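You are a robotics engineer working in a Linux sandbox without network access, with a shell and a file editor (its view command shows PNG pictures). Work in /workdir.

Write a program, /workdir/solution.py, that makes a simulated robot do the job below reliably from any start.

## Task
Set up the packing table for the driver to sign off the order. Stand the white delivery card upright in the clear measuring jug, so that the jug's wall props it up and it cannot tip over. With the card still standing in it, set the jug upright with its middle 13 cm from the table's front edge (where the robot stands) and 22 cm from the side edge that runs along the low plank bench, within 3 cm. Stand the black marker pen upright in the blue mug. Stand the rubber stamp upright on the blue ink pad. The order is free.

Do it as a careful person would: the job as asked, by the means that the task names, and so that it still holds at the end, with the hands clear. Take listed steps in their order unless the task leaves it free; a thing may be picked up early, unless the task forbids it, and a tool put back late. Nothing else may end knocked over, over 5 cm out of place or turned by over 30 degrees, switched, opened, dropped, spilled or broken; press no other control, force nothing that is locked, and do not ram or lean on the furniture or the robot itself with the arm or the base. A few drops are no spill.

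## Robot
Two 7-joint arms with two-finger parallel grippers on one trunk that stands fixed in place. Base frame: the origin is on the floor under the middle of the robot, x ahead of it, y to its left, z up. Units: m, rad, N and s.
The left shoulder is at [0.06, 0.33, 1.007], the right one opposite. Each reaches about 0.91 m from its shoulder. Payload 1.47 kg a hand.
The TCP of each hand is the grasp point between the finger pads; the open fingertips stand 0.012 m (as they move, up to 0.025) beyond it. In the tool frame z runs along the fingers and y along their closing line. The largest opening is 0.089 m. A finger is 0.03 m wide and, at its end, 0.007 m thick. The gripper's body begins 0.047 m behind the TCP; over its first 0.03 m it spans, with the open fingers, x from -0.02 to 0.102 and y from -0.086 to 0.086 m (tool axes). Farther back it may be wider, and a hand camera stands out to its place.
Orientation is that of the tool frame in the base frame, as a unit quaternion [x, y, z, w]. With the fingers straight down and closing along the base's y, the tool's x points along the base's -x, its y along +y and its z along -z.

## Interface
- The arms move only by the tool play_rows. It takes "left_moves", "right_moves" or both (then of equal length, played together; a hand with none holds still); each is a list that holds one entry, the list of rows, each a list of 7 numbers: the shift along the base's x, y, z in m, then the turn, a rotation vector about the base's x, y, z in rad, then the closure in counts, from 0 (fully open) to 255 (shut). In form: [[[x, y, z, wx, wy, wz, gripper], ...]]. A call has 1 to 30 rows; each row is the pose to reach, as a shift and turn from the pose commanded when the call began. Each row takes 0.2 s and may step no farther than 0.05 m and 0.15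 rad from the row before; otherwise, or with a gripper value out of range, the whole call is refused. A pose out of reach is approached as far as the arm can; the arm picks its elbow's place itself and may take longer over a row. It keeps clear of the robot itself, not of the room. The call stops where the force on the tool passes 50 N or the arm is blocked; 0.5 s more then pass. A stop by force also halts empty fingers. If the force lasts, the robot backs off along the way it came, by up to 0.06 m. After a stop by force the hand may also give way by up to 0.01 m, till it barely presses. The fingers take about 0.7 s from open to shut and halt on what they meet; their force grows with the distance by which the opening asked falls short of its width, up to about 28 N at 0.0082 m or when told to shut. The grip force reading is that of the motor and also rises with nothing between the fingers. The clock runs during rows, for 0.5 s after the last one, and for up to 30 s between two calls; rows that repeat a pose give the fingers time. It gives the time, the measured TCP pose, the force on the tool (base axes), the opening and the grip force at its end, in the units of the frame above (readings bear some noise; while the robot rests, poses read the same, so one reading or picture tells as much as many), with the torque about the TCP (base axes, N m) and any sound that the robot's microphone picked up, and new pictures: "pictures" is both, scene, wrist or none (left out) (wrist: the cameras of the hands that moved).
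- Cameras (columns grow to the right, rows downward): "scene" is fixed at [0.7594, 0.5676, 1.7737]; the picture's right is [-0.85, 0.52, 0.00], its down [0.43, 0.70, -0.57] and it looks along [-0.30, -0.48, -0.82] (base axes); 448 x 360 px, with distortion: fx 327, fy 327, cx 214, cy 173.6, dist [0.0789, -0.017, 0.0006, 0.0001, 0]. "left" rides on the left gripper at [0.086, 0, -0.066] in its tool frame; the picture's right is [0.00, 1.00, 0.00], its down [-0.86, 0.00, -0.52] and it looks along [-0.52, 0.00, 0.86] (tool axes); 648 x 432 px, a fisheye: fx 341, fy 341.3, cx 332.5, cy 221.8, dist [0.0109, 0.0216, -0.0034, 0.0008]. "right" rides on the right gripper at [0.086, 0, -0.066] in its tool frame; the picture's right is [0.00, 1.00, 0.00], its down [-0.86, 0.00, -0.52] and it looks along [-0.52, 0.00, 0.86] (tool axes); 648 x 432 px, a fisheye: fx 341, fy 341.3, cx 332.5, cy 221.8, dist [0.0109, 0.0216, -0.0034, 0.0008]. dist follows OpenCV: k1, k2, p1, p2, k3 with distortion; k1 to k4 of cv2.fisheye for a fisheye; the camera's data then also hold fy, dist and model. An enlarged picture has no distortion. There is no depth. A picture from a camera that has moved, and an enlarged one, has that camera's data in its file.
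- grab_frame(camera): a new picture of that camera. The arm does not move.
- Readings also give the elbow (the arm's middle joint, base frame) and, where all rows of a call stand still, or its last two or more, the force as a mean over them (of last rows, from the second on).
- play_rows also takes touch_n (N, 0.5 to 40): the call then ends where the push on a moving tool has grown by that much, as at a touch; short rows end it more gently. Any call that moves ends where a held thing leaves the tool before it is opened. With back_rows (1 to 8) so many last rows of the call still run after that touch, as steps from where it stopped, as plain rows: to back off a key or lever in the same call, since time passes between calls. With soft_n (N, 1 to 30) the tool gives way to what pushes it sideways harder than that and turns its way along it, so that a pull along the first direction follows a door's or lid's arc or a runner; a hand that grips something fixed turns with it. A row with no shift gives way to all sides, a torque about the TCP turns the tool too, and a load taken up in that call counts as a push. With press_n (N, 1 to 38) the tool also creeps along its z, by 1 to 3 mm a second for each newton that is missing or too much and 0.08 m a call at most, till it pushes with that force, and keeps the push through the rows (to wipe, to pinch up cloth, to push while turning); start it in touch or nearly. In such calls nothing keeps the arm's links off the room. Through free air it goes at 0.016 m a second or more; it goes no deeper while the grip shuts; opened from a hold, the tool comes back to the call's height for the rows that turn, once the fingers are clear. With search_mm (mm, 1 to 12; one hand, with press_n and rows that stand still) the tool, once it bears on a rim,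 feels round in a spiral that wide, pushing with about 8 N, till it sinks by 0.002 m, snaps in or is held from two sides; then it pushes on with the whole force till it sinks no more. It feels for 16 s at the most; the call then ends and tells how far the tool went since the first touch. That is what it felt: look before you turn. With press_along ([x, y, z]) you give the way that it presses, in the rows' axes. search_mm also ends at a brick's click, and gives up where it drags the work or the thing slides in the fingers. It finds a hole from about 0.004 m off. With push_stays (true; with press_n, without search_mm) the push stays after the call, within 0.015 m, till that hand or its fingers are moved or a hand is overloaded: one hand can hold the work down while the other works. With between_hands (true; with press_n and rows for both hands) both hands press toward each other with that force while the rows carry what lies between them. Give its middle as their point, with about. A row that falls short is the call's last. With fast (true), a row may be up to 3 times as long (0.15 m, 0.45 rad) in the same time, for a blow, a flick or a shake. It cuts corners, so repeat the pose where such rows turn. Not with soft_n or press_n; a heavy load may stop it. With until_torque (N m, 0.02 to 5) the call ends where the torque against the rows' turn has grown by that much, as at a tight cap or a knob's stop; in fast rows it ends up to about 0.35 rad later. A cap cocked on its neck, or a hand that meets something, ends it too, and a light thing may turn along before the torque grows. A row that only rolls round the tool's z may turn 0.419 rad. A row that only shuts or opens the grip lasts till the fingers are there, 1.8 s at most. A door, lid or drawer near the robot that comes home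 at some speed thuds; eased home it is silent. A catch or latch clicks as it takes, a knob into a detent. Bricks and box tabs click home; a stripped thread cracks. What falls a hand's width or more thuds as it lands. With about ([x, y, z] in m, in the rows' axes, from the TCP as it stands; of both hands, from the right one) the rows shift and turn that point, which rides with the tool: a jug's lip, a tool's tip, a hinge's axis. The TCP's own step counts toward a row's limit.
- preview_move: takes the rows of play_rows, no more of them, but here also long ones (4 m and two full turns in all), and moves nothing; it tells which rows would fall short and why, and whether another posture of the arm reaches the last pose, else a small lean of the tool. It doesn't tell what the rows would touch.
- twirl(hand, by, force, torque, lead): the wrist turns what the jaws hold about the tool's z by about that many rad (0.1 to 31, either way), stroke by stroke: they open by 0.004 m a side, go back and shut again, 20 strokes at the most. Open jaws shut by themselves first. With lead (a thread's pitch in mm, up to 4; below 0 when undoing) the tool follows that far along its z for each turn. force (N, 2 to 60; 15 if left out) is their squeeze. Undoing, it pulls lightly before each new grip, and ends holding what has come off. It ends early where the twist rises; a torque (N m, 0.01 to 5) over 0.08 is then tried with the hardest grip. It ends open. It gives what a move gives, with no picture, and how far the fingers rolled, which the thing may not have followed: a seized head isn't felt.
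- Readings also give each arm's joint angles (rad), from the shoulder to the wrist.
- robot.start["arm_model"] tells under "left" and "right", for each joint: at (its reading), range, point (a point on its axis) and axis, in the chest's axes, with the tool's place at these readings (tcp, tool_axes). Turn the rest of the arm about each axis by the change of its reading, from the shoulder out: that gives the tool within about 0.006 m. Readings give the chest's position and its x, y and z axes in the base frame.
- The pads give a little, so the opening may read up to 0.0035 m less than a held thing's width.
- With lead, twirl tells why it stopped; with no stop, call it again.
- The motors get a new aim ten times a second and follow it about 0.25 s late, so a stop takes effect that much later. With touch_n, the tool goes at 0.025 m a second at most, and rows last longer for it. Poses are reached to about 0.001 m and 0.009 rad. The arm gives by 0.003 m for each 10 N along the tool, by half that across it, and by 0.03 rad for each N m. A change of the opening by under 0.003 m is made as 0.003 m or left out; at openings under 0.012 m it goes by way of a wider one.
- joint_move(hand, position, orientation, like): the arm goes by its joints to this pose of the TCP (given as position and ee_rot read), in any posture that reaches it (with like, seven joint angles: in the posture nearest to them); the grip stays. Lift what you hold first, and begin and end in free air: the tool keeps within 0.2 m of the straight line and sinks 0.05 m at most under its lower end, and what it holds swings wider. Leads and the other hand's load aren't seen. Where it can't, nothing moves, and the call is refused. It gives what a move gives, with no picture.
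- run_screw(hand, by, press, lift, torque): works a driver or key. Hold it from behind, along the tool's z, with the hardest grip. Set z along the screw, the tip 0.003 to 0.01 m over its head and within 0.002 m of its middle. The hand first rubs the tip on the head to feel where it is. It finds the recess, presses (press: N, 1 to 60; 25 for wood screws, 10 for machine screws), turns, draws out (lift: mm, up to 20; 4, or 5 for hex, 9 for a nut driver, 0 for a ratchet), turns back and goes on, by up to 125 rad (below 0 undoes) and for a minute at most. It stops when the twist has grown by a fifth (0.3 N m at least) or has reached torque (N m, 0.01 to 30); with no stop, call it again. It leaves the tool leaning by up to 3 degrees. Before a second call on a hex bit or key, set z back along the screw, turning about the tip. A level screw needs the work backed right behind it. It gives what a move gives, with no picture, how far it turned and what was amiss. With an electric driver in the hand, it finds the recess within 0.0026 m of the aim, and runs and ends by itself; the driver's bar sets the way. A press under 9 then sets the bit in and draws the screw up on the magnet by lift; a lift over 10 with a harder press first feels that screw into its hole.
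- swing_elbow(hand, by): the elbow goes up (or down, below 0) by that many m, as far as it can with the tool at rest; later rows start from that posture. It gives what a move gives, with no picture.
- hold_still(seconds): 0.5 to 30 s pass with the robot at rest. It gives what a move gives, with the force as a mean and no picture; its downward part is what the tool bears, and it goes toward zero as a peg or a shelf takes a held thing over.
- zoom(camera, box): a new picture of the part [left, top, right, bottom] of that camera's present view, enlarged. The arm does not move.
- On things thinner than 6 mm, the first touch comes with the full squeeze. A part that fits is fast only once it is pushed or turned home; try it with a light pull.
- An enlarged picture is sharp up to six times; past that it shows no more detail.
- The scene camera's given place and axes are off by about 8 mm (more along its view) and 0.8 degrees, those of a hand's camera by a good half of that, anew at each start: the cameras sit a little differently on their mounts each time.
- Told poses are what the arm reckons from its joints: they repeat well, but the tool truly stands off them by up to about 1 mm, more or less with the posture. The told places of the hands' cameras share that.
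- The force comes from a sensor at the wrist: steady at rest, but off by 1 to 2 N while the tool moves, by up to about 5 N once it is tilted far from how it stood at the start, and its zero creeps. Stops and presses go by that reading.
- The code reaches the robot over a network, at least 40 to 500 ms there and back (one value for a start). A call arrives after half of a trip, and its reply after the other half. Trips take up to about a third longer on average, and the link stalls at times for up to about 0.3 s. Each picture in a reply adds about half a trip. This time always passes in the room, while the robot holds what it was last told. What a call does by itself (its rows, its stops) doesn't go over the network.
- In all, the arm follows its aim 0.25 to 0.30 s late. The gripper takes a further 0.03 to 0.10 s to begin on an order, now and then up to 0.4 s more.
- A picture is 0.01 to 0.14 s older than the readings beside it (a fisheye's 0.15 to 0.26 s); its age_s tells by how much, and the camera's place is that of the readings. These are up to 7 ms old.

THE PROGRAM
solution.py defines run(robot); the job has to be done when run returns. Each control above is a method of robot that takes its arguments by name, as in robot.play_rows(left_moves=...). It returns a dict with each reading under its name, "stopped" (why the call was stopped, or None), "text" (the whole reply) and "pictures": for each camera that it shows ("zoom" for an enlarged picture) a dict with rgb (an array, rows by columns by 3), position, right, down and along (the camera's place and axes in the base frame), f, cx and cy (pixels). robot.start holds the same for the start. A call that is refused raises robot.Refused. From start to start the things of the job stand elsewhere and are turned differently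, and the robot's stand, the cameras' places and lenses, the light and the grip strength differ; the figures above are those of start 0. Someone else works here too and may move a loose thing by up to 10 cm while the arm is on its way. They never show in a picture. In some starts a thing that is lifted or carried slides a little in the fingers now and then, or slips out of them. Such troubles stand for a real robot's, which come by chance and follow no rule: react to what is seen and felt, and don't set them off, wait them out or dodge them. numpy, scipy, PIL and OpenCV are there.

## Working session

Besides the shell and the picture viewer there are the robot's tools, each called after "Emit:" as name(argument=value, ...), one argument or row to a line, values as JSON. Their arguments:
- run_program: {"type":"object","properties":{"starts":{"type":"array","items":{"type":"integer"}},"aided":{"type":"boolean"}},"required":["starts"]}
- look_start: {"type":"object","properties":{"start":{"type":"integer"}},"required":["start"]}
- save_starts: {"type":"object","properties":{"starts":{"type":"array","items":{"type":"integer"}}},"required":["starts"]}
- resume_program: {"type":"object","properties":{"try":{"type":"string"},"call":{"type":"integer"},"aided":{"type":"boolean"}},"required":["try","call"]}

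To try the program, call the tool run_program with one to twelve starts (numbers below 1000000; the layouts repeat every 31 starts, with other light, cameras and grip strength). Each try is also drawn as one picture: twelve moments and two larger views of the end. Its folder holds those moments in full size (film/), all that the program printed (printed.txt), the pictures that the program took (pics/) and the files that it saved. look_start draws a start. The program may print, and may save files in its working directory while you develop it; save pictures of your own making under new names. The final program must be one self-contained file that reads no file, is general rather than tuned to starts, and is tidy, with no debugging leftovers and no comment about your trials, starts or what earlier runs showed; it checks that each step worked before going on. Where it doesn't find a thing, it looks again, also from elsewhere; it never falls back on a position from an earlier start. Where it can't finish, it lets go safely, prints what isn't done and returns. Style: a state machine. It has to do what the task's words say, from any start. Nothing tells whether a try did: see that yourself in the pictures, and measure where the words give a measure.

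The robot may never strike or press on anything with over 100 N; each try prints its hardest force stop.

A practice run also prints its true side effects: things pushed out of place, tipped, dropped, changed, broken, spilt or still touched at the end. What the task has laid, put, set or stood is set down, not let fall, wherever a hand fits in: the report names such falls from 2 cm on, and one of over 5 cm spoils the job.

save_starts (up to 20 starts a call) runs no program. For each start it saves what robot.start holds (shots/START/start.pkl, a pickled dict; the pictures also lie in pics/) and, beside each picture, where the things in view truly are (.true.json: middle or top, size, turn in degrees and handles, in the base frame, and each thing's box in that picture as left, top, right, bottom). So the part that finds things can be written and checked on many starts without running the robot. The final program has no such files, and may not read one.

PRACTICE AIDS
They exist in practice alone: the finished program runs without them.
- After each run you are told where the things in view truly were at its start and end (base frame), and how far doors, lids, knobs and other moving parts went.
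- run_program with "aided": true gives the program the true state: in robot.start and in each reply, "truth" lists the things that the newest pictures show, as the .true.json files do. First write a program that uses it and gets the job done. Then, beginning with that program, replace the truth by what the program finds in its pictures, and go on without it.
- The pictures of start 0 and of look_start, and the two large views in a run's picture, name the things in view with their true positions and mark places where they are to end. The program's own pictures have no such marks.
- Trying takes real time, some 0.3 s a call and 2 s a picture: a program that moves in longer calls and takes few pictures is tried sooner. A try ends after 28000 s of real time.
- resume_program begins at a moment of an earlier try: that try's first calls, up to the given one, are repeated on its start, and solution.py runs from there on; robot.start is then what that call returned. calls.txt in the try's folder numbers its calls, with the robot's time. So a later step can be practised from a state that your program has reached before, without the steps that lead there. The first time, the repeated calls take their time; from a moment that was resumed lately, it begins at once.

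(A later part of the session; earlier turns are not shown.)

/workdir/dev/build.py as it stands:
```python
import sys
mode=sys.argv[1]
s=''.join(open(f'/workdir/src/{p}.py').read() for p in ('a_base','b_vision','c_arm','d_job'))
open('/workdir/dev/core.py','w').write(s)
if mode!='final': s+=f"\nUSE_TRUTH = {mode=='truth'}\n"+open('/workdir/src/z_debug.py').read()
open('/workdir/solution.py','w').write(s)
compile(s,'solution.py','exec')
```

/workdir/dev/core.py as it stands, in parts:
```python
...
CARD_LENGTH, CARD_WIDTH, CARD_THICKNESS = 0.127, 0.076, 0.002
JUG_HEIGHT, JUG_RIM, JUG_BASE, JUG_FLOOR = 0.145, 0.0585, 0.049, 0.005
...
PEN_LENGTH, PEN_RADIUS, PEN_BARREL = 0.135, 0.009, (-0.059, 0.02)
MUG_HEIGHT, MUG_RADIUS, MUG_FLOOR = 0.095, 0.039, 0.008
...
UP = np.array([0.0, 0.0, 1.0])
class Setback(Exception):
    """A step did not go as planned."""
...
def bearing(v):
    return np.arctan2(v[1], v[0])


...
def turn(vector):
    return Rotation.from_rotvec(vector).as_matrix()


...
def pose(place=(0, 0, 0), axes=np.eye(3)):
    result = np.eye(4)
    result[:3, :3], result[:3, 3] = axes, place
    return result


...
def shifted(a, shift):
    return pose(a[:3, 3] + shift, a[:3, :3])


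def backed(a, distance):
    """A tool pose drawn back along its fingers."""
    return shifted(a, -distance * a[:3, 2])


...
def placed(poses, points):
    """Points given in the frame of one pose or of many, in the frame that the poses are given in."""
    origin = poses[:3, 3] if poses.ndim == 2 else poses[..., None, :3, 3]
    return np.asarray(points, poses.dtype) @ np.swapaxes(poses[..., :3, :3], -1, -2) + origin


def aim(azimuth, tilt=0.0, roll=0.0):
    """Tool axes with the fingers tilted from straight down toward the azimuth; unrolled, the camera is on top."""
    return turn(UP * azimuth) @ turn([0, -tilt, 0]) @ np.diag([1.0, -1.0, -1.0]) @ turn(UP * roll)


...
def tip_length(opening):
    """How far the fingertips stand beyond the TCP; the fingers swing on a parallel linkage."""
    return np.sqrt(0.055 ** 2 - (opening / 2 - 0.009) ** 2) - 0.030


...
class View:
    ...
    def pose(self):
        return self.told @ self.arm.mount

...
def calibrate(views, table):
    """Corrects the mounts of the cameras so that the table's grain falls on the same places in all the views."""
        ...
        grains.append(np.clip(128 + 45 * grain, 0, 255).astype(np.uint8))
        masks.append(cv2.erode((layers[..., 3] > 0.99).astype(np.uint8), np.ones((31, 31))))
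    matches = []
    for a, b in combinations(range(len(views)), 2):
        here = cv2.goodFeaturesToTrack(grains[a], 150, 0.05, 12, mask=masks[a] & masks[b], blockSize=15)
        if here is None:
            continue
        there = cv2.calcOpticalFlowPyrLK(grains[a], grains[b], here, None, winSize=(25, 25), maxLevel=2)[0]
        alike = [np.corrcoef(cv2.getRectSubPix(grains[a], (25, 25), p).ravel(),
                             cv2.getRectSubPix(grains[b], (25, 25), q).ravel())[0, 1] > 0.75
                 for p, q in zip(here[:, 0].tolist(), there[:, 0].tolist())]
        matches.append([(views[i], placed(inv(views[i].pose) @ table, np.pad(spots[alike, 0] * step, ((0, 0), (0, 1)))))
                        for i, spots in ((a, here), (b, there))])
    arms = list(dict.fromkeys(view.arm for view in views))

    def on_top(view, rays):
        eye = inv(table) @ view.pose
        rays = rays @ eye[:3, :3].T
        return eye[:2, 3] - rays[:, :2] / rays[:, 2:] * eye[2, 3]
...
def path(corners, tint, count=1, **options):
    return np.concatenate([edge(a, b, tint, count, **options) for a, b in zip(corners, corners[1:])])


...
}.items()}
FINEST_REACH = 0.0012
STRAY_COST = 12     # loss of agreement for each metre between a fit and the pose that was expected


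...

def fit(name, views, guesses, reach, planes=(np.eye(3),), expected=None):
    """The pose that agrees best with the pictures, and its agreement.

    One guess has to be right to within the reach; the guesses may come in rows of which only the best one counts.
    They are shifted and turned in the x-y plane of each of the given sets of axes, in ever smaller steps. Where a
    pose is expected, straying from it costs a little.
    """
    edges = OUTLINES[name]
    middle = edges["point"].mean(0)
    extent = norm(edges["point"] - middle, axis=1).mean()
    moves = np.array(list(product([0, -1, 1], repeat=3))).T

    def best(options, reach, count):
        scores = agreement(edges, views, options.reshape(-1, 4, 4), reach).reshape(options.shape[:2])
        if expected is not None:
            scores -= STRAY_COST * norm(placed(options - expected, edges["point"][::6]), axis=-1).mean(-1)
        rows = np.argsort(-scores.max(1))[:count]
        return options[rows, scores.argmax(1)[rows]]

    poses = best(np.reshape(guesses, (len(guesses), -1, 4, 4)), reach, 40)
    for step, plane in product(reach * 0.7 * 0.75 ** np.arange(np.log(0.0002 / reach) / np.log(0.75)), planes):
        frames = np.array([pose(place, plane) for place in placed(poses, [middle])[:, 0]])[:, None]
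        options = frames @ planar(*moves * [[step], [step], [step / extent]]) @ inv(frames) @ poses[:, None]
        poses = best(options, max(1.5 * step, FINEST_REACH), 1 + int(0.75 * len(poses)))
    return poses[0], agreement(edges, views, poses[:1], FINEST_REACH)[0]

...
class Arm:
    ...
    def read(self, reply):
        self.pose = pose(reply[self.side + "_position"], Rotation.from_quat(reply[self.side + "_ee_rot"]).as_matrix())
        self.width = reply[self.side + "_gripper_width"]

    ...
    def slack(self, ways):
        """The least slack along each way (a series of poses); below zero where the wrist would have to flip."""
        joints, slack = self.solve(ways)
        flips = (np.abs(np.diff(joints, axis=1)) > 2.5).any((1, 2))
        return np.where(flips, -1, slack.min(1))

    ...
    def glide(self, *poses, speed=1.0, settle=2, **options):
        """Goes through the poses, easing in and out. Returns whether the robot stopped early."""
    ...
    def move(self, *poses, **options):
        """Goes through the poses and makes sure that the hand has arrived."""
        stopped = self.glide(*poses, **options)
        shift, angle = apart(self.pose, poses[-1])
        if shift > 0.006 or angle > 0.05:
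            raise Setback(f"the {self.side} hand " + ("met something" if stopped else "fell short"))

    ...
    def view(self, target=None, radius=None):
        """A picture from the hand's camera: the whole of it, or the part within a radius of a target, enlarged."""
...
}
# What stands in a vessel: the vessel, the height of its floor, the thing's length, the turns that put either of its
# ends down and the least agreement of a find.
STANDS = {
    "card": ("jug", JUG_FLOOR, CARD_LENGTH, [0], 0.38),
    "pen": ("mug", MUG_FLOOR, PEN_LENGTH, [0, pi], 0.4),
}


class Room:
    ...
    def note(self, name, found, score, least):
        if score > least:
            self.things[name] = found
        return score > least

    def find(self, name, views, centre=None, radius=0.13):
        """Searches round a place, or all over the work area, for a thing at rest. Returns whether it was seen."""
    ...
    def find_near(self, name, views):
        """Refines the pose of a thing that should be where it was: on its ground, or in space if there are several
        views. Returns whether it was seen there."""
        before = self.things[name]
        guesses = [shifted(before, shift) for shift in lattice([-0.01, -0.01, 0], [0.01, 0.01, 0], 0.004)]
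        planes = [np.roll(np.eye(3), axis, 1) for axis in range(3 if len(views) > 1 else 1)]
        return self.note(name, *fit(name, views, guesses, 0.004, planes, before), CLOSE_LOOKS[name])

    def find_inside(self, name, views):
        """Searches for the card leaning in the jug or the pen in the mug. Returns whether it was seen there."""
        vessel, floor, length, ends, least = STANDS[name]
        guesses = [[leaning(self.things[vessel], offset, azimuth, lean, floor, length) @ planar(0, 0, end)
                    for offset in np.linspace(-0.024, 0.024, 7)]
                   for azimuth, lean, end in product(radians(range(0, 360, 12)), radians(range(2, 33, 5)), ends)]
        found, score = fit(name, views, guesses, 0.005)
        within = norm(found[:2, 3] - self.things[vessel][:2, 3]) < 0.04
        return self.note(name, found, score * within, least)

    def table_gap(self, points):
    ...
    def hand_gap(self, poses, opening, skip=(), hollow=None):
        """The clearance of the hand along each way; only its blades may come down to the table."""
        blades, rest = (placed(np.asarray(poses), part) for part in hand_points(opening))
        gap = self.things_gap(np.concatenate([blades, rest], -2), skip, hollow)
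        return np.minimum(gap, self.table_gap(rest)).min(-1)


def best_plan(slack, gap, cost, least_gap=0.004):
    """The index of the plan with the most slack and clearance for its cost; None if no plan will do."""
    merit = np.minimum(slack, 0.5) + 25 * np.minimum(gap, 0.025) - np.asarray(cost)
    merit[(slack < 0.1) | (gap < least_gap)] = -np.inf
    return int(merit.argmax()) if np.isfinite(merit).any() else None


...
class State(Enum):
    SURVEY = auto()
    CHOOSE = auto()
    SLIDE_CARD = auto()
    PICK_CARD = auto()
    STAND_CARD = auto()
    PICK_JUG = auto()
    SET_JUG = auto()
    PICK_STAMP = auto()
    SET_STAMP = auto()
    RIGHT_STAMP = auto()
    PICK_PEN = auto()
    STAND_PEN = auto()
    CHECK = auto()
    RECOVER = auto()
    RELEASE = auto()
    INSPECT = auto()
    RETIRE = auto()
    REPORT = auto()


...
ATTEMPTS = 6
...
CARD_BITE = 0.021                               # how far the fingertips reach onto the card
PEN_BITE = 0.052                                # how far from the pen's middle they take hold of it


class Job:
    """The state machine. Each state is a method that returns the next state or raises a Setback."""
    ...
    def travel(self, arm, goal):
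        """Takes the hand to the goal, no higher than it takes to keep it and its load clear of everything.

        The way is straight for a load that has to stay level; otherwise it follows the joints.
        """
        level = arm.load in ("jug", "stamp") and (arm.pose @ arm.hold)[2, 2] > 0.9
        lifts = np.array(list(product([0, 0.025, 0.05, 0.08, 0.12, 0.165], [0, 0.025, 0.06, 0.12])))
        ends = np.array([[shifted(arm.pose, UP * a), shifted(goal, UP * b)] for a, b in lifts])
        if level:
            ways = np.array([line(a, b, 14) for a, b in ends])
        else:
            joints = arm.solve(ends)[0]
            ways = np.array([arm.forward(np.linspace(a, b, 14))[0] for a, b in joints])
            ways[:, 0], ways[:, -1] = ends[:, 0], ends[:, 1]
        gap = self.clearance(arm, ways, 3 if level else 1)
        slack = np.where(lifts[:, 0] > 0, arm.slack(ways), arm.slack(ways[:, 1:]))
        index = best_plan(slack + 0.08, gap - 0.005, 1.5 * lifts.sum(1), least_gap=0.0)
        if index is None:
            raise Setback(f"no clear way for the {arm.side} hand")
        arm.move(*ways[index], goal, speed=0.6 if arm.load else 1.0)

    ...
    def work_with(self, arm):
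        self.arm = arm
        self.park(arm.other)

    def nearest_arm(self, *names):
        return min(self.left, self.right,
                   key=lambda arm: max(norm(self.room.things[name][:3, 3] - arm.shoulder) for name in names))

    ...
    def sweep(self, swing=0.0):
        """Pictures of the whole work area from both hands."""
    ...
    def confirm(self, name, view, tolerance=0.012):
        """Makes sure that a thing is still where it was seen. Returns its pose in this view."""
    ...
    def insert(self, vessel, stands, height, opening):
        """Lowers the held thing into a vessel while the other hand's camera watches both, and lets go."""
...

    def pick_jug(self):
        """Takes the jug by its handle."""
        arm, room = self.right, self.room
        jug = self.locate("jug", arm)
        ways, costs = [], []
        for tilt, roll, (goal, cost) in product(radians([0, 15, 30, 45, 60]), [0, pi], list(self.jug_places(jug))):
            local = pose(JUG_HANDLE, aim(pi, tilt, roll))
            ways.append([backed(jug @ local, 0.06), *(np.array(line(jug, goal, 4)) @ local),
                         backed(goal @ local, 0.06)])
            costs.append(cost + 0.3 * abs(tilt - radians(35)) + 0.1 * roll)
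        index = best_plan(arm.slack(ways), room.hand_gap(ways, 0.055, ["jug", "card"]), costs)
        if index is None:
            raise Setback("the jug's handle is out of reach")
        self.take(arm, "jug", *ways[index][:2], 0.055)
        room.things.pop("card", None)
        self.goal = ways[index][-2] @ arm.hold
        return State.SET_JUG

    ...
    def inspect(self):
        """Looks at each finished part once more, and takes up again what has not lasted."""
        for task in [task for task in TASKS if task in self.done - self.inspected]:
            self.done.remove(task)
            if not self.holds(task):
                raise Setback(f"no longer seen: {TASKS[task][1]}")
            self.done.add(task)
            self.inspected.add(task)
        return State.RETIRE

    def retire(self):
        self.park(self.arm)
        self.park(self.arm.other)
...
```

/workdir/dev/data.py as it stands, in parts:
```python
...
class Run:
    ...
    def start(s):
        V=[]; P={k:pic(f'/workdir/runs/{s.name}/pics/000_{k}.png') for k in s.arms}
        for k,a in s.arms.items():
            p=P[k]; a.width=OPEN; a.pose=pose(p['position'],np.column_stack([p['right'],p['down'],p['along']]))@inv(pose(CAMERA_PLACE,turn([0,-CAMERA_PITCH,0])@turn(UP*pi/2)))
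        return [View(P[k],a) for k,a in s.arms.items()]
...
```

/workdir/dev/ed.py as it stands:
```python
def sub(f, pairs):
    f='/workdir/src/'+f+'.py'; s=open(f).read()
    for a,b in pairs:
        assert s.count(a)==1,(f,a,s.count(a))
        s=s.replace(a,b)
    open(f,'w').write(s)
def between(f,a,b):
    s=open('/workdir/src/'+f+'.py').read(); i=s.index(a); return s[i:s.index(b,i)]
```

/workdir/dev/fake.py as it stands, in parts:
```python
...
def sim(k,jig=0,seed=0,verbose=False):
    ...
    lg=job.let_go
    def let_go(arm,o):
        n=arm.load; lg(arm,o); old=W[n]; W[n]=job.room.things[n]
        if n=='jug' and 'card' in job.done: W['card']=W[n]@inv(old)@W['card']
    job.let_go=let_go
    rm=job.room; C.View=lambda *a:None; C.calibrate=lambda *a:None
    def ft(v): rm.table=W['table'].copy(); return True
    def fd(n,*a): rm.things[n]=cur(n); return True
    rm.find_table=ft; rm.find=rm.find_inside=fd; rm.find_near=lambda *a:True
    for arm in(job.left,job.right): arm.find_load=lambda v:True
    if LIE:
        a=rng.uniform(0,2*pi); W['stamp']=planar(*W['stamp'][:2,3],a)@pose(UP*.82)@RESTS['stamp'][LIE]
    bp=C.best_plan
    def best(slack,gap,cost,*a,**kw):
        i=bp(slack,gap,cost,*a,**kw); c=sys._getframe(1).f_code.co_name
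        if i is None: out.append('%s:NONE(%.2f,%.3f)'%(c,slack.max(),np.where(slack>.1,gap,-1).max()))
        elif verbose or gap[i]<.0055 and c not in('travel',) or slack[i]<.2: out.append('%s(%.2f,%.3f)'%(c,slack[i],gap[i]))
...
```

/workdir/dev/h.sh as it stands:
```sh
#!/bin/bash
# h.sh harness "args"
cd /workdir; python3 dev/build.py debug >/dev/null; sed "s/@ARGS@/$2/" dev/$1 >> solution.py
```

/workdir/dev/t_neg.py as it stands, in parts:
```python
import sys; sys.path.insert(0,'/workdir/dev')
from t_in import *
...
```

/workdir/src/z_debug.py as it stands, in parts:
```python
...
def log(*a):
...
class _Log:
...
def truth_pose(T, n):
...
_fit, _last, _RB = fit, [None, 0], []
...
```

```bash
cd /workdir && cp -r src dev/src_v2 && cat > /tmp/e.py <<'EOF'
import sys; sys.path.insert(0,'/workdir/dev')
from ed import *
sub('b_vision',[
("""        alike = [np.corrcoef(cv2.getRectSubPix(grains[a], (25, 25), p).ravel(),
                             cv2.getRectSubPix(grains[b], (25, 25), q).ravel())[0, 1] > 0.75
""","""        alike = [cv2.matchTemplate(cv2.getRectSubPix(grains[b], (25, 25), q), cv2.getRectSubPix(grains[a], (25, 25), p),
                                   cv2.TM_CCOEFF_NORMED)[0, 0] > 0.75
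"""),
("FINEST_REACH = 0.0012\n","FINEST_REACH = 0.0012\nLEVEL, SPACE = [np.eye(3)], [np.roll(np.eye(3), axis, 1) for axis in range(3)]    # planes to move a fit in\n"),
("planes=(np.eye(3),), expected=None","planes=LEVEL, expected=None"),
])
sub('d_job',[
("""# What stands in a vessel: the vessel, the height of its floor, the thing's length, the turns that put either of its
# ends down and the least agreement of a find.
STANDS = {
    "card": ("jug", JUG_FLOOR, CARD_LENGTH, [0], 0.38),
    "pen": ("mug", MUG_FLOOR, PEN_LENGTH, [0, pi], 0.4),
}
""","""# What stands in a vessel: the vessel, the height of its floor, the thing's length and the turns that put either of
# its ends down.
STANDS = {"card": ("jug", JUG_FLOOR, CARD_LENGTH, [0]), "pen": ("mug", MUG_FLOOR, PEN_LENGTH, [0, pi])}
"""),
("""        planes = [np.roll(np.eye(3), axis, 1) for axis in range(3 if len(views) > 1 else 1)]
""","""        planes = SPACE if len(views) > 1 else LEVEL
"""),
("vessel, floor, length, ends, least = STANDS[name]","vessel, floor, length, ends = STANDS[name]"),
("""        found, score = fit(name, views, guesses, 0.005)
        within = norm(found[:2, 3] - self.things[vessel][:2, 3]) < 0.04
        return self.note(name, found, score * within, least)
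""","""        found, score = fit(name, views, [fit(name, views, guesses, 0.005)[0]], 0.003, SPACE)
        within = norm(found[:2, 3] - self.things[vessel][:2, 3]) < 0.04
        return self.note(name, found, score * within, 0.4)
"""),
("    STAND_CARD = auto()\n","    STAND_CARD = auto()\n    RIGHT_CARD = auto()\n"),
("PEN_BITE = 0.052                                # how far from the pen's middle they take hold of it\n",
 "PEN_BITE = 0.052                                # how far from the pen's middle they take hold of it\nCARD_LEAN = radians(22)                         # the most that the card is left to lean in the jug\n"),
("speed=0.6 if arm.load else 1.0)","speed=0.35 if level else 0.6 if arm.load else 1.0)"),
("""    def pick_jug(self):
""","""    def right_card(self):
        \"\"\"Straddles the top edge of a card whose foot has slid away, and swings it up against the opposite wall.\"\"\"
        arm, card, opening = self.nearest_arm("jug"), self.room.things["card"], 0.012
        foot = pose(placed(card, [-CARD_LENGTH / 2, 0, 0]), turn(UP * bearing(card[:3, 0])))
        leans = np.linspace(np.arccos(card[2, 0]), radians(-5), 6)
        tips = CARD_LENGTH * np.column_stack([np.sin(leans), 0 * leans, np.cos(leans)]) - [0.002, 0, 0.008]
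        ways, costs = [], []
        for side, tilt in product([pi / 2, -pi / 2], radians([0, 10, -10, 20, -20])):
            swing = [foot @ backed(pose(tip, turn([0, -0.4 * lean, 0]) @ aim(side, tilt)), tip_length(opening))
                     for tip, lean in zip(tips, leans)]
            ways.append([shifted(swing[0], UP * 0.055), *swing])
            costs.append(2 * abs(tilt))
        index = best_plan(arm.slack(ways), self.room.hand_gap(ways, opening, ["jug", "card"]), costs)
        if index is None:
            raise Setback("the card's top edge is out of reach")
        above, start, *swing = ways[index]
        self.work_with(arm)
        arm.opening = opening
        self.travel(arm, above)
        self.confirm("jug", arm.view(), 0.004)
        if not arm.glide(start, speed=0.15, touch_n=2.0):
            arm.glide(*swing, speed=0.15, touch_n=3.0)
        arm.move(shifted(arm.pose, UP * 0.055), speed=0.3)
        return State.INSPECT

    def pick_jug(self):
"""),
("""            self.done.add(task)
            self.inspected.add(task)
""","""            self.done.add(task)
            if task == "card" and self.room.things[task][2, 0] < np.cos(CARD_LEAN) and self.attempts[task] < ATTEMPTS:
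                self.attempts[task] += 1
                return State.RIGHT_CARD
            self.inspected.add(task)
"""),
])
EOF
python3 /tmp/e.py
cat > dev/h_right.py <<'EOF'

def run(robot):
    rb = _Log(robot); _RB.append(rb); job = rb.job = Job(rb)
    job.room.table = truth_pose({'table': dict(top=@ARGS@, yaw=-90)}, 'table')
    for a in (job.left, job.right): a.opening = a.width
    def survey():
        above = job.sweep()
        calibrate(above, job.room.table); calibrate(above, job.room.table)
        for name in ('pad', 'stamp', 'mug', 'pen', 'jug'): job.room.find(name, above)
        job.done = {'card', 'jug'}; job.attempts.update(stamp=99, pen=99, card=1)
        return State.INSPECT
    job.survey = survey
    job.run()
    log('END', {n: (t.get('centre', t.get('top')), t.get('yaw'), t.get('tilt'), t.get('foot_top_z')) for n, t in rb.T.items() if n in ('card', 'jug')})
EOF
dev/h.sh h_right.py "[.585, .1, .82]"
```

```text
(no output)
```

Emit:
resume_program(
  try="021_start28",
  call=86,
  aided=true,
)

```text
start 28: the program crashed; ended at 294 s after 15 calls; force stops 0; side effects: none; picture: runs/025_start28/film.png
truly, at the start (base frame, m): delivery card middle [0.533, -0.269, 0.821], turned 23.0 degrees; measuring jug middle [0.596, -0.049, 0.892], turned -90.0 degrees; packing table front top [0.585, 0.1, 0.82], turned -90.0 degrees; marker pen middle [0.481, 0.08, 0.829], turned -119.0 degrees; mug middle [0.636, 0.128, 0.867], turned -173.0 degrees; rubber stamp middle [0.479, 0.238, 0.859], turned 128.0 degrees; ink pad top [0.614, 0.323, 0.834], turned -58.0 degrees
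truly, at the end (base frame, m): delivery card middle [0.587, -0.424, 0.878], turned 139.0 degrees; measuring jug middle [0.582, -0.434, 0.892], turned -90.0 degrees; packing table front top [0.585, 0.1, 0.82], turned -90.0 degrees; marker pen middle [0.481, 0.08, 0.829], turned -119.0 degrees; mug middle [0.636, 0.128, 0.867], turned -173.0 degrees; rubber stamp middle [0.479, 0.238, 0.859], turned 128.0 degrees; ink pad top [0.614, 0.323, 0.834], turned -58.0 degrees; green stapler magazine middle [0.765, -0.3, 0.834], turned to 14.0 degrees (shut 14.0, open 0.0); green stapler cover middle [0.756, -0.281, 0.833], turned to 4.5 degrees (shut 4.0, open 125.0); green stapler middle [0.774, -0.303, 0.834], turned -136.0 degrees; labelled bun bag middle [0.838, -0.522, 0.856], turned -120.0 degrees; paper label middle [0.732, -0.152, 0.82], its own corners [[0.72, -0.184, 0.82], [0.75, -0.181, 0.82], [0.744, -0.12, 0.82], [0.714, -0.123, 0.82]], 100% lying open; labelled bun bag middle [0.939, -0.455, 0.948], turned 5.0 degrees; black stapler middle [0.828, -0.184, 0.834], turned -49.0 degrees; labelled bun bag middle [0.931, -0.378, 0.907], turned 7.0 degrees; black stapler magazine middle [0.838, -0.18, 0.834], turned to 14.0 degrees (shut 14.0, open 0.0)
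truly, parts that move: staple drawer slides from 0 (shut) to 300 (open) mm: 0 at the start, 0 to 0 on the way, 0 at the end; green stapler cover turns from 4 (shut) to 125 (open) degrees: 4.5 at the start, 4.5 to 4.5 on the way, 4.5 at the end; green stapler magazine turns from 14 (shut) to 0 (open) degrees: 14 at the start, 14 to 14 on the way, 14 at the end; black stapler magazine turns from 14 (shut) to 0 (open) degrees: 14 at the start, 14 to 14 on the way, 14 at the end; black stapler cover turns from 4 (shut) to 125 (open) degrees: 4.5 at the start, 4.5 to 4.5 on the way, 4.5 at the end
Traceback (most recent call last):
  File "solution.py", line 1444, in run
    job.run()
    ~~~~~~~^^
  File "solution.py", line 751, in run
    state = getattr(self, state.name.lower())()
  File "solution.py", line 1315, in inspect
    if not self.holds(task):
           ~~~~~~~~~~^^^^^^
  File "solution.py", line 890, in holds
    centre = self.locate(base)[:3, 3]
             ~~~~~~~~~~~^^^^^^
  File "solution.py", line 870, in locate
    if not self.seek(name, arm):
           ~~~~~~~~~^^^^^^^^^^^
  File "solution.py", line 862, in seek
    if any(room.find(name, [view], centre) for view in self.glimpses(name, arm)):
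       ~~~^^^^^^^^^^^^^^^^^^^^^^^^^^^^^^^^^^^^^^^^^^^^^^^^^^^^^^^^^^^^^^^^^^^^^^
  File "solution.py", line 862, in <genexpr>
    if any(room.find(name, [view], centre) for view in self.glimpses(name, arm)):
                                                       ~~~~~~~~~~~~~^^^^^^^^^^^
  File "solution.py", line 853, in glimpses
    yield arm.view(target, 0.5 * distance)
          ~~~~~~~~^^^^^^^^^^^^^^^^^^^^^^^^
  File "solution.py", line 510, in view
    whole = self.robot.start["pictures"][self.side]
            ~~~~~~~~~~~~~~~~~~~~~~~~~~~~^^^^^^^^^^^
KeyError: 'right'
```

```bash
cd /workdir && sed -n '/inspect/,$p' runs/025_start28/log.txt | cut -c1-200
```

```text
14 291.0 l [0.3298, 0.4302, 1.1465] w 0.0888 F [-0.2, -0.5, -0.6] inspect/holds/locate/seek/<genexpr>/work_with/park/travel/move  
15 294.0 r [0.5304, -0.4109, 1.0653] w 0.0888 F [0.1, 0.1, 0.4] inspect/holds/locate/seek/<genexpr>/look_down/face/travel/move  
```

```bash
cd /workdir && grep -B1 '\*' runs/025_start28/log.txt | cut -c1-200; python3 - <<'EOF'
s=open('/workdir/dev/h_right.py').read()
s=s.replace("    rb = _Log(robot);","    robot.start['pictures'] = {k: robot.grab_frame(camera=k)['pictures'][k] for k in ('left', 'right')}\n    rb = _Log(robot);")
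s=s.replace("        above = job.sweep()","        job.right.move(shifted(job.right.pose, [-.03, 0, .08]))\n        above = job.sweep()")
open('/workdir/dev/h_right.py','w').write(s)
EOF
dev/h.sh h_right.py "[.585, .1, .82]"
```

```text
(no output)
```

Emit:
resume_program(
  try="021_start28",
  call=86,
  aided=true,
)

```text
start 28: the program ran to its end; ended at 360 s after 43 calls; force stops 0; side effects: none; picture: runs/026_start28/film.png
truly, at the start (base frame, m): delivery card middle [0.533, -0.269, 0.821], turned 23.0 degrees; measuring jug middle [0.596, -0.049, 0.892], turned -90.0 degrees; packing table front top [0.585, 0.1, 0.82], turned -90.0 degrees; marker pen middle [0.481, 0.08, 0.829], turned -119.0 degrees; mug middle [0.636, 0.128, 0.867], turned -173.0 degrees; rubber stamp middle [0.479, 0.238, 0.859], turned 128.0 degrees; ink pad top [0.614, 0.323, 0.834], turned -58.0 degrees
truly, at the end (base frame, m): delivery card middle [0.551, -0.398, 0.887], turned -38.0 degrees; measuring jug middle [0.575, -0.433, 0.892], turned -93.0 degrees; packing table front top [0.585, 0.1, 0.82], turned -90.0 degrees; marker pen middle [0.481, 0.08, 0.829], turned -119.0 degrees; mug middle [0.636, 0.128, 0.867], turned -173.0 degrees; rubber stamp middle [0.479, 0.238, 0.859], turned 128.0 degrees; ink pad top [0.614, 0.323, 0.834], turned -58.0 degrees; ink pad middle [0.645, 0.342, 0.828], turned -58.0 degrees
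truly, parts that move: green stapler magazine turns from 14 (shut) to 0 (open) degrees: 14 at the start, 14 to 14 on the way, 14 at the end; green stapler cover turns from 4 (shut) to 125 (open) degrees: 4.5 at the start, 4.5 to 4.5 on the way, 4.5 at the end; black stapler magazine turns from 14 (shut) to 0 (open) degrees: 14 at the start, 14 to 14 on the way, 14 at the end; staple drawer slides from 0 (shut) to 300 (open) mm: 0 at the start, 0 to 0 on the way, 0 at the end; black stapler cover turns from 4 (shut) to 125 (open) degrees: 4.5 at the start, 4.5 to 4.5 on the way, 4.5 at the end
Not done: the stamp standing on the ink pad
Not done: the marker pen standing in the mug
```

```bash
cd /workdir && sed -n '/inspect/,$p' runs/026_start28/log.txt | cut -c1-200
```

```text
15 294.1 l [0.3301, 0.4295, 1.147] w 0.0888 F [-0.1, -0.5, -0.6] inspect/holds/locate/seek/<genexpr>/work_with/park/travel/move  
16 297.1 r [0.53, -0.412, 1.0656] w 0.0888 F [-0.2, -0.1, 0.2] inspect/holds/locate/seek/<genexpr>/look_down/face/travel/move  
17 PIC inspect/holds/locate/seek/<genexpr>
   see find jug True s 0.75 err [ 0 -2  0] yaw -0 up 1.00 0s
18 300.8 r [0.4504, -0.4568, 1.0176] w 0.0888 F [0.1, 0.6, 0.3] inspect/holds/look_down/face/travel/move  
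19 PIC inspect/holds
20 303.9 r [0.4208, -0.5379, 1.0331] w 0.0888 F [-0.1, 0.8, -0.1] inspect/holds/look_down/face/travel/move  
21 PIC inspect/holds
22 311.4 r [0.4542, -0.293, 1.0129] w 0.0888 F [0.1, -0.1, 0.2] inspect/holds/look_down/face/travel/move  
23 313.8 r [0.4695, -0.2578, 1.0333] w 0.0888 F [-0.1, 0.0, 0.0] inspect/holds/look_down/face/travel/move  
24 PIC inspect/holds
   see find_inside card True s 0.86 err [ 0 -1 -1] yaw -0 up 0.52 0s
   plan right_card 0 of 10 slack 0.84 gap 0.100 cost 0.00
25 320.2 r [0.6069, -0.4414, 1.0024] w 0.0116 F [0.1, 0.0, 0.3] right_card/travel/move  
26 PIC right_card
   see find_near jug True s 0.62 err [ 0 -2  0] yaw -1 up 1.00 0s
27 324.5 r [0.606, -0.4413, 0.9481] w 0.0116 F [-0.1, 0.1, 0.2] right_card  
28 329.1 r [0.5534, -0.3945, 0.9662] w 0.0116 F [0.2, -0.4, 0.1] right_card  
      * card [0.551, -0.398, 0.887] -38.0 95 [0.824, 0.951]
      * jug [0.575, -0.433, 0.892] -93.0 0 [0.82, 0.965]
29 331.9 r [0.553, -0.3945, 1.0212] w 0.0116 F [0.1, -0.1, 0.3] right_card/move  
      * card [0.551, -0.398, 0.887] -38.0 96 [0.824, 0.951]
30 335.5 r [0.5291, -0.4122, 1.065] w 0.0888 F [0.2, 0.1, 0.3] inspect/holds/locate/seek/<genexpr>/look_down/face/travel/move  
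31 PIC inspect/holds/locate/seek/<genexpr>
   see find jug True s 0.78 err [ 0 -2  0] yaw 0 up 1.00 0s
32 339.2 r [0.4455, -0.4556, 1.0176] w 0.0888 F [0.0, 0.4, 0.3] inspect/holds/look_down/face/travel/move  
33 PIC inspect/holds
34 342.4 r [0.4148, -0.5365, 1.0335] w 0.0888 F [-0.3, 0.5, 0.2] inspect/holds/look_down/face/travel/move  
35 PIC inspect/holds
36 349.9 r [0.4485, -0.2925, 1.0121] w 0.0888 F [-0.1, -0.3, 0.1] inspect/holds/look_down/face/travel/move  
37 351.8 r [0.4641, -0.2565, 1.0339] w 0.0888 F [0.0, 0.0, 0.1] inspect/holds/look_down/face/travel/move  
38 PIC inspect/holds
   see find_inside card True s 0.46 err [-1 -1  2] yaw -8 up 0.12 0s
39 356.5 r [0.5232, -0.4113, 1.0652] w 0.0888 F [-0.1, 0.4, 0.4] inspect/holds/locate/seek/<genexpr>/look_down/face/travel/move  
40 PIC inspect/holds/locate/seek/<genexpr>
   see find jug True s 0.79 err [ 0 -2  0] yaw 0 up 1.00 0s
41 360.2 r [0.33, -0.43, 1.1472] w 0.0888 F [0.0, 0.4, 0.3] retire/park/travel/move  
PRINT Not done: the stamp standing on the ink pad
PRINT Not done: the marker pen standing in the mug
END {'card': ([0.551, -0.398, 0.887], -38.0, 96, [0.824, 0.951]), 'jug': ([0.575, -0.433, 0.892], -93.0, 0, [0.82, 0.965])}
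```

```bash
cd /workdir && cat > /tmp/e.py <<'EOF'
import sys; sys.path.insert(0,'/workdir/dev')
from ed import *
sub('d_job',[
("""        leans = np.linspace(np.arccos(card[2, 0]), radians(-5), 6)
        tips = CARD_LENGTH * np.column_stack([np.sin(leans), 0 * leans, np.cos(leans)]) - [0.002, 0, 0.008]
""","""        leans = np.linspace(np.arccos(card[2, 0]), radians(-3.5), 6)
        tips = CARD_LENGTH * np.column_stack([np.sin(leans), 0 * leans, np.cos(leans)]) - [0.002, 0, 0.0075]
        slants = radians(np.linspace(-12, 12, 6))     # these keep the knuckles off the rim
"""),
("""            swing = [foot @ backed(pose(tip, turn([0, -0.4 * lean, 0]) @ aim(side, tilt)), tip_length(opening))
                     for tip, lean in zip(tips, leans)]
""","""            swing = [foot @ backed(pose(tip, turn([0, slant, 0]) @ aim(side, tilt)), tip_length(opening))
                     for tip, slant in zip(tips, slants)]
""")])
EOF
python3 /tmp/e.py; dev/h.sh h_right.py "[.585, .1, .82]"
```

```text
(no output)
```

Emit:
resume_program(
  try="021_start28",
  call=86,
  aided=true,
)

```text
start 28: the program ran to its end; ended at 361 s after 43 calls; force stops 0; side effects: none; picture: runs/027_start28/film.png
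truly, at the start (base frame, m): delivery card middle [0.533, -0.269, 0.821], turned 23.0 degrees; measuring jug middle [0.596, -0.049, 0.892], turned -90.0 degrees; packing table front top [0.585, 0.1, 0.82], turned -90.0 degrees; marker pen middle [0.481, 0.08, 0.829], turned -119.0 degrees; mug middle [0.636, 0.128, 0.867], turned -173.0 degrees; rubber stamp middle [0.479, 0.238, 0.859], turned 128.0 degrees; ink pad top [0.614, 0.323, 0.834], turned -58.0 degrees
truly, at the end (base frame, m): delivery card middle [0.558, -0.399, 0.887], turned -39.0 degrees; measuring jug middle [0.583, -0.434, 0.892], turned -90.0 degrees; packing table front top [0.585, 0.1, 0.82], turned -90.0 degrees; marker pen middle [0.481, 0.08, 0.829], turned -119.0 degrees; mug middle [0.636, 0.128, 0.867], turned -173.0 degrees; rubber stamp middle [0.479, 0.238, 0.859], turned 128.0 degrees; ink pad top [0.614, 0.323, 0.834], turned -58.0 degrees; ink pad middle [0.645, 0.342, 0.828], turned -58.0 degrees
truly, parts that move: green stapler magazine turns from 14 (shut) to 0 (open) degrees: 14 at the start, 14 to 14 on the way, 14 at the end; green stapler cover turns from 4 (shut) to 125 (open) degrees: 4.5 at the start, 4.5 to 4.5 on the way, 4.5 at the end; black stapler magazine turns from 14 (shut) to 0 (open) degrees: 14 at the start, 14 to 14 on the way, 14 at the end; staple drawer slides from 0 (shut) to 300 (open) mm: 0 at the start, 0 to 0 on the way, 0 at the end; black stapler cover turns from 4 (shut) to 125 (open) degrees: 4.5 at the start, 4.5 to 4.5 on the way, 4.5 at the end
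Not done: the stamp standing on the ink pad
Not done: the marker pen standing in the mug
```

```bash
cd /workdir && sed -n '/find_inside/,$p' runs/027_start28/log.txt | grep -v "look_down\|PIC" | cut -c1-200
```

```text
   see find_inside card True s 0.85 err [0 0 0] yaw -0 up 0.53 0s
   plan right_card 0 of 10 slack 0.86 gap 0.101 cost 0.00
25 319.4 r [0.6064, -0.4421, 1.0038] w 0.0116 F [0.0, -0.1, 0.2] right_card/travel/move  
   see find_near jug True s 0.61 err [ 0 -2  0] yaw -1 up 1.00 0s
27 323.8 r [0.6078, -0.441, 0.9481] w 0.0112 F [-0.3, 0.3, 0.6] right_card  
      * card [0.589, -0.425, 0.878] 138.0 59 [0.823, 0.933]
      * jug [0.584, -0.435, 0.893] -90.0 0 [0.82, 0.965]
28 329.9 r [0.5588, -0.3995, 0.9675] w 0.0112 F [0.9, -0.5, 0.4] right_card  
      * card [0.558, -0.399, 0.887] -40.0 96 [0.824, 0.951]
29 332.5 r [0.5583, -0.4002, 1.0219] w 0.0116 F [0.1, 0.1, 0.0] right_card/move  
   see find jug True s 0.73 err [ 0 -3  0] yaw -0 up 1.00 0s
   see find_inside card True s 0.51 err [-1 -2  2] yaw -4 up 0.11 0s
   see find jug True s 0.75 err [ 0 -3  0] yaw -0 up 1.00 0s
41 361.2 r [0.3296, -0.4302, 1.1464] w 0.0884 F [0.2, 0.0, 0.5] retire/park/travel/move  
PRINT Not done: the stamp standing on the ink pad
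PRINT Not done: the marker pen standing in the mug
END {'card': ([0.558, -0.399, 0.887], -39.0, 96, [0.824, 0.951]), 'jug': ([0.583, -0.434, 0.892], -90.0, 0, [0.82, 0.965])}
```

```bash
cd /workdir; export OMP_NUM_THREADS=1; python3 dev/build.py debug; sed -i "s/    rm.find_table=ft; rm.find=rm.find_inside=fd;/    rm.find_table=ft; rm.find=rm.find_inside=fd;/" dev/fake.py; (timeout 550 python3 dev/fake.py 0 0 > /tmp/f0.txt 2>&1 &) ; timeout 550 python3 dev/fake.py 0.1 1 > /tmp/f1.txt 2>&1; sleep 5; cat /tmp/f0.txt | cut -c1-250; echo; cat /tmp/f1.txt | cut -c1-300
```

```text
0 4  | 
1 4  | 
2 4  | 
3 4  | 
4 4  | 
5 4  | 
6 4  | 
7 4  | 
8 4 travel(0.19,0.030) | 
9 4  | 
10 4  | 
11 4  | 
12 4  | 
13 4 pick_pen(0.13,0.006) | 
14 4  | 
15 4  | 
16 4  | 
17 4  | 
18 4  | 
19 4  | 
20 4  | 
21 4  | 
22 4  | 
23 4  | 
24 4  | 
25 4  | 
26 4 travel(0.16,0.031) | 
27 4 right_card(0.18,0.024) travel(0.18,0.079) | 
28 4  | 
29 4  | 
30 4  | 

0 4  | 
1 4  | 
2 4  | 
3 4  | 
4 4  | 
5 4  | 
6 4 card_stroke:NONE(0.75,0.002) | 
7 4  | 
8 4 travel(0.19,0.030) | 
9 4 plan(0.19,0.008) travel:NONE(0.27,-0.003) travel:NONE(0.27,-0.001) travel:NONE(0.27,-0.000) bring_in:NONE(0.89,0.007) | STAND_CARD: no clear way for the right hand
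10 4  | 
11 4  | 
12 3 pick_jug:NONE(-1.00,-1.000) travel(0.10,0.079) | PICK_JUG: the jug's handle is out of reach ; Not done: the jug at its place
13 4  | 
14 3 pick_pen:NONE(0.87,-0.006) | PICK_PEN: the pen is out of reach ; Not done: the marker pen standing in the mug
15 4  | 
16 4  | 
17 4  | 
18 4  | 
19 4 pick_jug(0.17,0.063) travel(0.13,0.032) | 
20 4  | 
21 4  | 
22 4  | 
23 4 card_stroke:NONE(0.92,-0.004) | 
24 4  | 
25 4 travel(0.20,0.011) travel(0.17,0.024) | 
26 4 card_grasp(0.15,0.008) plan(0.11,0.008) travel:NONE(0.19,-0.003) travel(0.19,0.000) travel(0.19,0.020) | STAND_CARD: no clear way for the right hand
27 4 right_card(0.18,0.024) travel(0.18,0.079) | 
28 4  | 
29 4  | 
30 4  | 
```

```bash
cd /workdir && grep -H "" runs/*/printed.txt | grep -v "^runs/00[0-7]" | cut -c1-140 | grep -v "Not done" | head -70
```

```text
runs/008_start2/printed.txt:SLIDE_CARD: the right hand fell short
runs/008_start2/printed.txt:SLIDE_CARD: the right hand fell short
runs/009_start10/printed.txt:SLIDE_CARD: the card is no longer where it was
runs/009_start9/printed.txt:SET_STAMP: the stamp slipped out of the fingers
runs/009_start9/printed.txt:PICK_STAMP: the fingers did not close on the stamp
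runs/009_start9/printed.txt:PICK_STAMP: the fingers did not close on the stamp
runs/009_start9/printed.txt:PICK_STAMP: the fingers did not close on the stamp
runs/009_start9/printed.txt:PICK_STAMP: the fingers did not close on the stamp
runs/009_start9/printed.txt:PICK_STAMP: the fingers did not close on the stamp
runs/010_start3/printed.txt:STAND_PEN: the pen slipped out of the fingers
runs/010_start9/printed.txt:STAND_CARD: the card slipped out of the fingers
runs/010_start9/printed.txt:PICK_PEN: the pen slipped out of the fingers
runs/011_start13/printed.txt:PICK_PEN: the fingers did not close on the pen
runs/012_start13/printed.txt:STAND_CARD: the card does not line up with the jug
runs/012_start13/printed.txt:RECOVER: row 1 steps farther than a row can; nothing moved
runs/012_start13/printed.txt:FINISH: the right hand fell short
runs/012_start13/printed.txt:RECOVER: row 1 steps farther than a row can; nothing moved
runs/012_start13/printed.txt:FINISH: the right hand fell short
runs/012_start13/printed.txt:RECOVER: row 1 steps farther than a row can; nothing moved
runs/012_start13/printed.txt:FINISH: the right hand fell short
runs/012_start13/printed.txt:RECOVER: row 1 steps farther than a row can; nothing moved
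runs/012_start13/printed.txt:FINISH: the right hand fell short
runs/012_start13/printed.txt:RECOVER: row 1 steps farther than a row can; nothing moved
runs/012_start13/printed.txt:FINISH: the right hand fell short
runs/012_start13/printed.txt:RECOVER: row 1 steps farther than a row can; nothing moved
runs/012_start13/printed.txt:FINISH: the right hand fell short
runs/012_start13/printed.txt:RECOVER: row 1 steps farther than a row can; nothing moved
runs/012_start13/printed.txt:FINISH: the right hand fell short
runs/012_start13/printed.txt:RECOVER: row 1 steps farther than a row can; nothing moved
runs/012_start13/printed.txt:FINISH: the right hand fell short
runs/012_start13/printed.txt:RECOVER: row 1 steps farther than a row can; nothing moved
runs/012_start13/printed.txt:FINISH: the right hand fell short
runs/012_start13/printed.txt:RECOVER: row 1 steps farther than a row can; nothing moved
runs/012_start13/printed.txt:FINISH: the right hand fell short
runs/012_start13/printed.txt:RECOVER: row 1 steps farther than a row can; nothing moved
runs/012_start13/printed.txt:FINISH: the right hand fell short
runs/012_start13/printed.txt:RECOVER: row 1 steps farther than a row can; nothing moved
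runs/012_start13/printed.txt:FINISH: the right hand fell short
runs/012_start13/printed.txt:RECOVER: row 1 steps farther than a row can; nothing moved
runs/012_start13/printed.txt:FINISH: the right hand fell short
runs/012_start13/printed.txt:RECOVER: row 1 steps farther than a row can; nothing moved
runs/012_start13/printed.txt:FINISH: the right hand fell short
runs/012_start13/printed.txt:RECOVER: row 1 steps farther than a row can; nothing moved
runs/012_start13/printed.txt:FINISH: the right hand fell short
runs/012_start13/printed.txt:RECOVER: row 1 steps farther than a row can; nothing moved
runs/012_start13/printed.txt:FINISH: the right hand fell short
runs/012_start13/printed.txt:RECOVER: row 1 steps farther than a row can; nothing moved
runs/012_start13/printed.txt:FINISH: the right hand fell short
runs/012_start13/printed.txt:RECOVER: row 1 steps farther than a row can; nothing moved
runs/012_start13/printed.txt:FINISH: the right hand fell short
runs/012_start13/printed.txt:RECOVER: row 1 steps farther than a row can; nothing moved
runs/012_start13/printed.txt:FINISH: the right hand fell short
runs/012_start13/printed.txt:RECOVER: row 1 steps farther than a row can; nothing moved
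runs/012_start13/printed.txt:FINISH: the right hand fell short
runs/012_start13/printed.txt:RECOVER: row 1 steps farther than a row can; nothing moved
runs/013_start14/printed.txt:clock: 98.8
runs/013_start14/printed.txt:left_position: [0.3303, 0.4292, 1.147]
runs/013_start14/printed.txt:left_ee_rot: [0.969, 0.147, 0.198, -0.028]
runs/013_start14/printed.txt:left_ft_force: [-0.1, -0.1, 0.4]
runs/013_start14/printed.txt:left_ft_torque: [-0.01, 0.02, 0.0]
runs/013_start14/printed.txt:left_gripper_width: 0.0888
runs/013_start14/printed.txt:left_finger_force: 0.1
runs/013_start14/printed.txt:left_joint angles: [0.157, -1.002, -0.255, 2.368, -0.325, 1.368, 0.279]
runs/013_start14/printed.txt:left_elbow: [-0.155, 0.3781, 1.2079]
runs/013_start14/printed.txt:right_position: [0.5535, -0.2265, 0.8465]
runs/013_start14/printed.txt:right_ee_rot: [0.996, -0.086, 0.001, 0.0]
runs/013_start14/printed.txt:right_ft_force: [-0.5, -0.1, 2.2]
runs/013_start14/printed.txt:right_ft_torque: [-0.01, 0.07, -0.01]
runs/013_start14/printed.txt:right_gripper_width: 0.037
runs/013_start14/printed.txt:right_finger_force: 0.6
```

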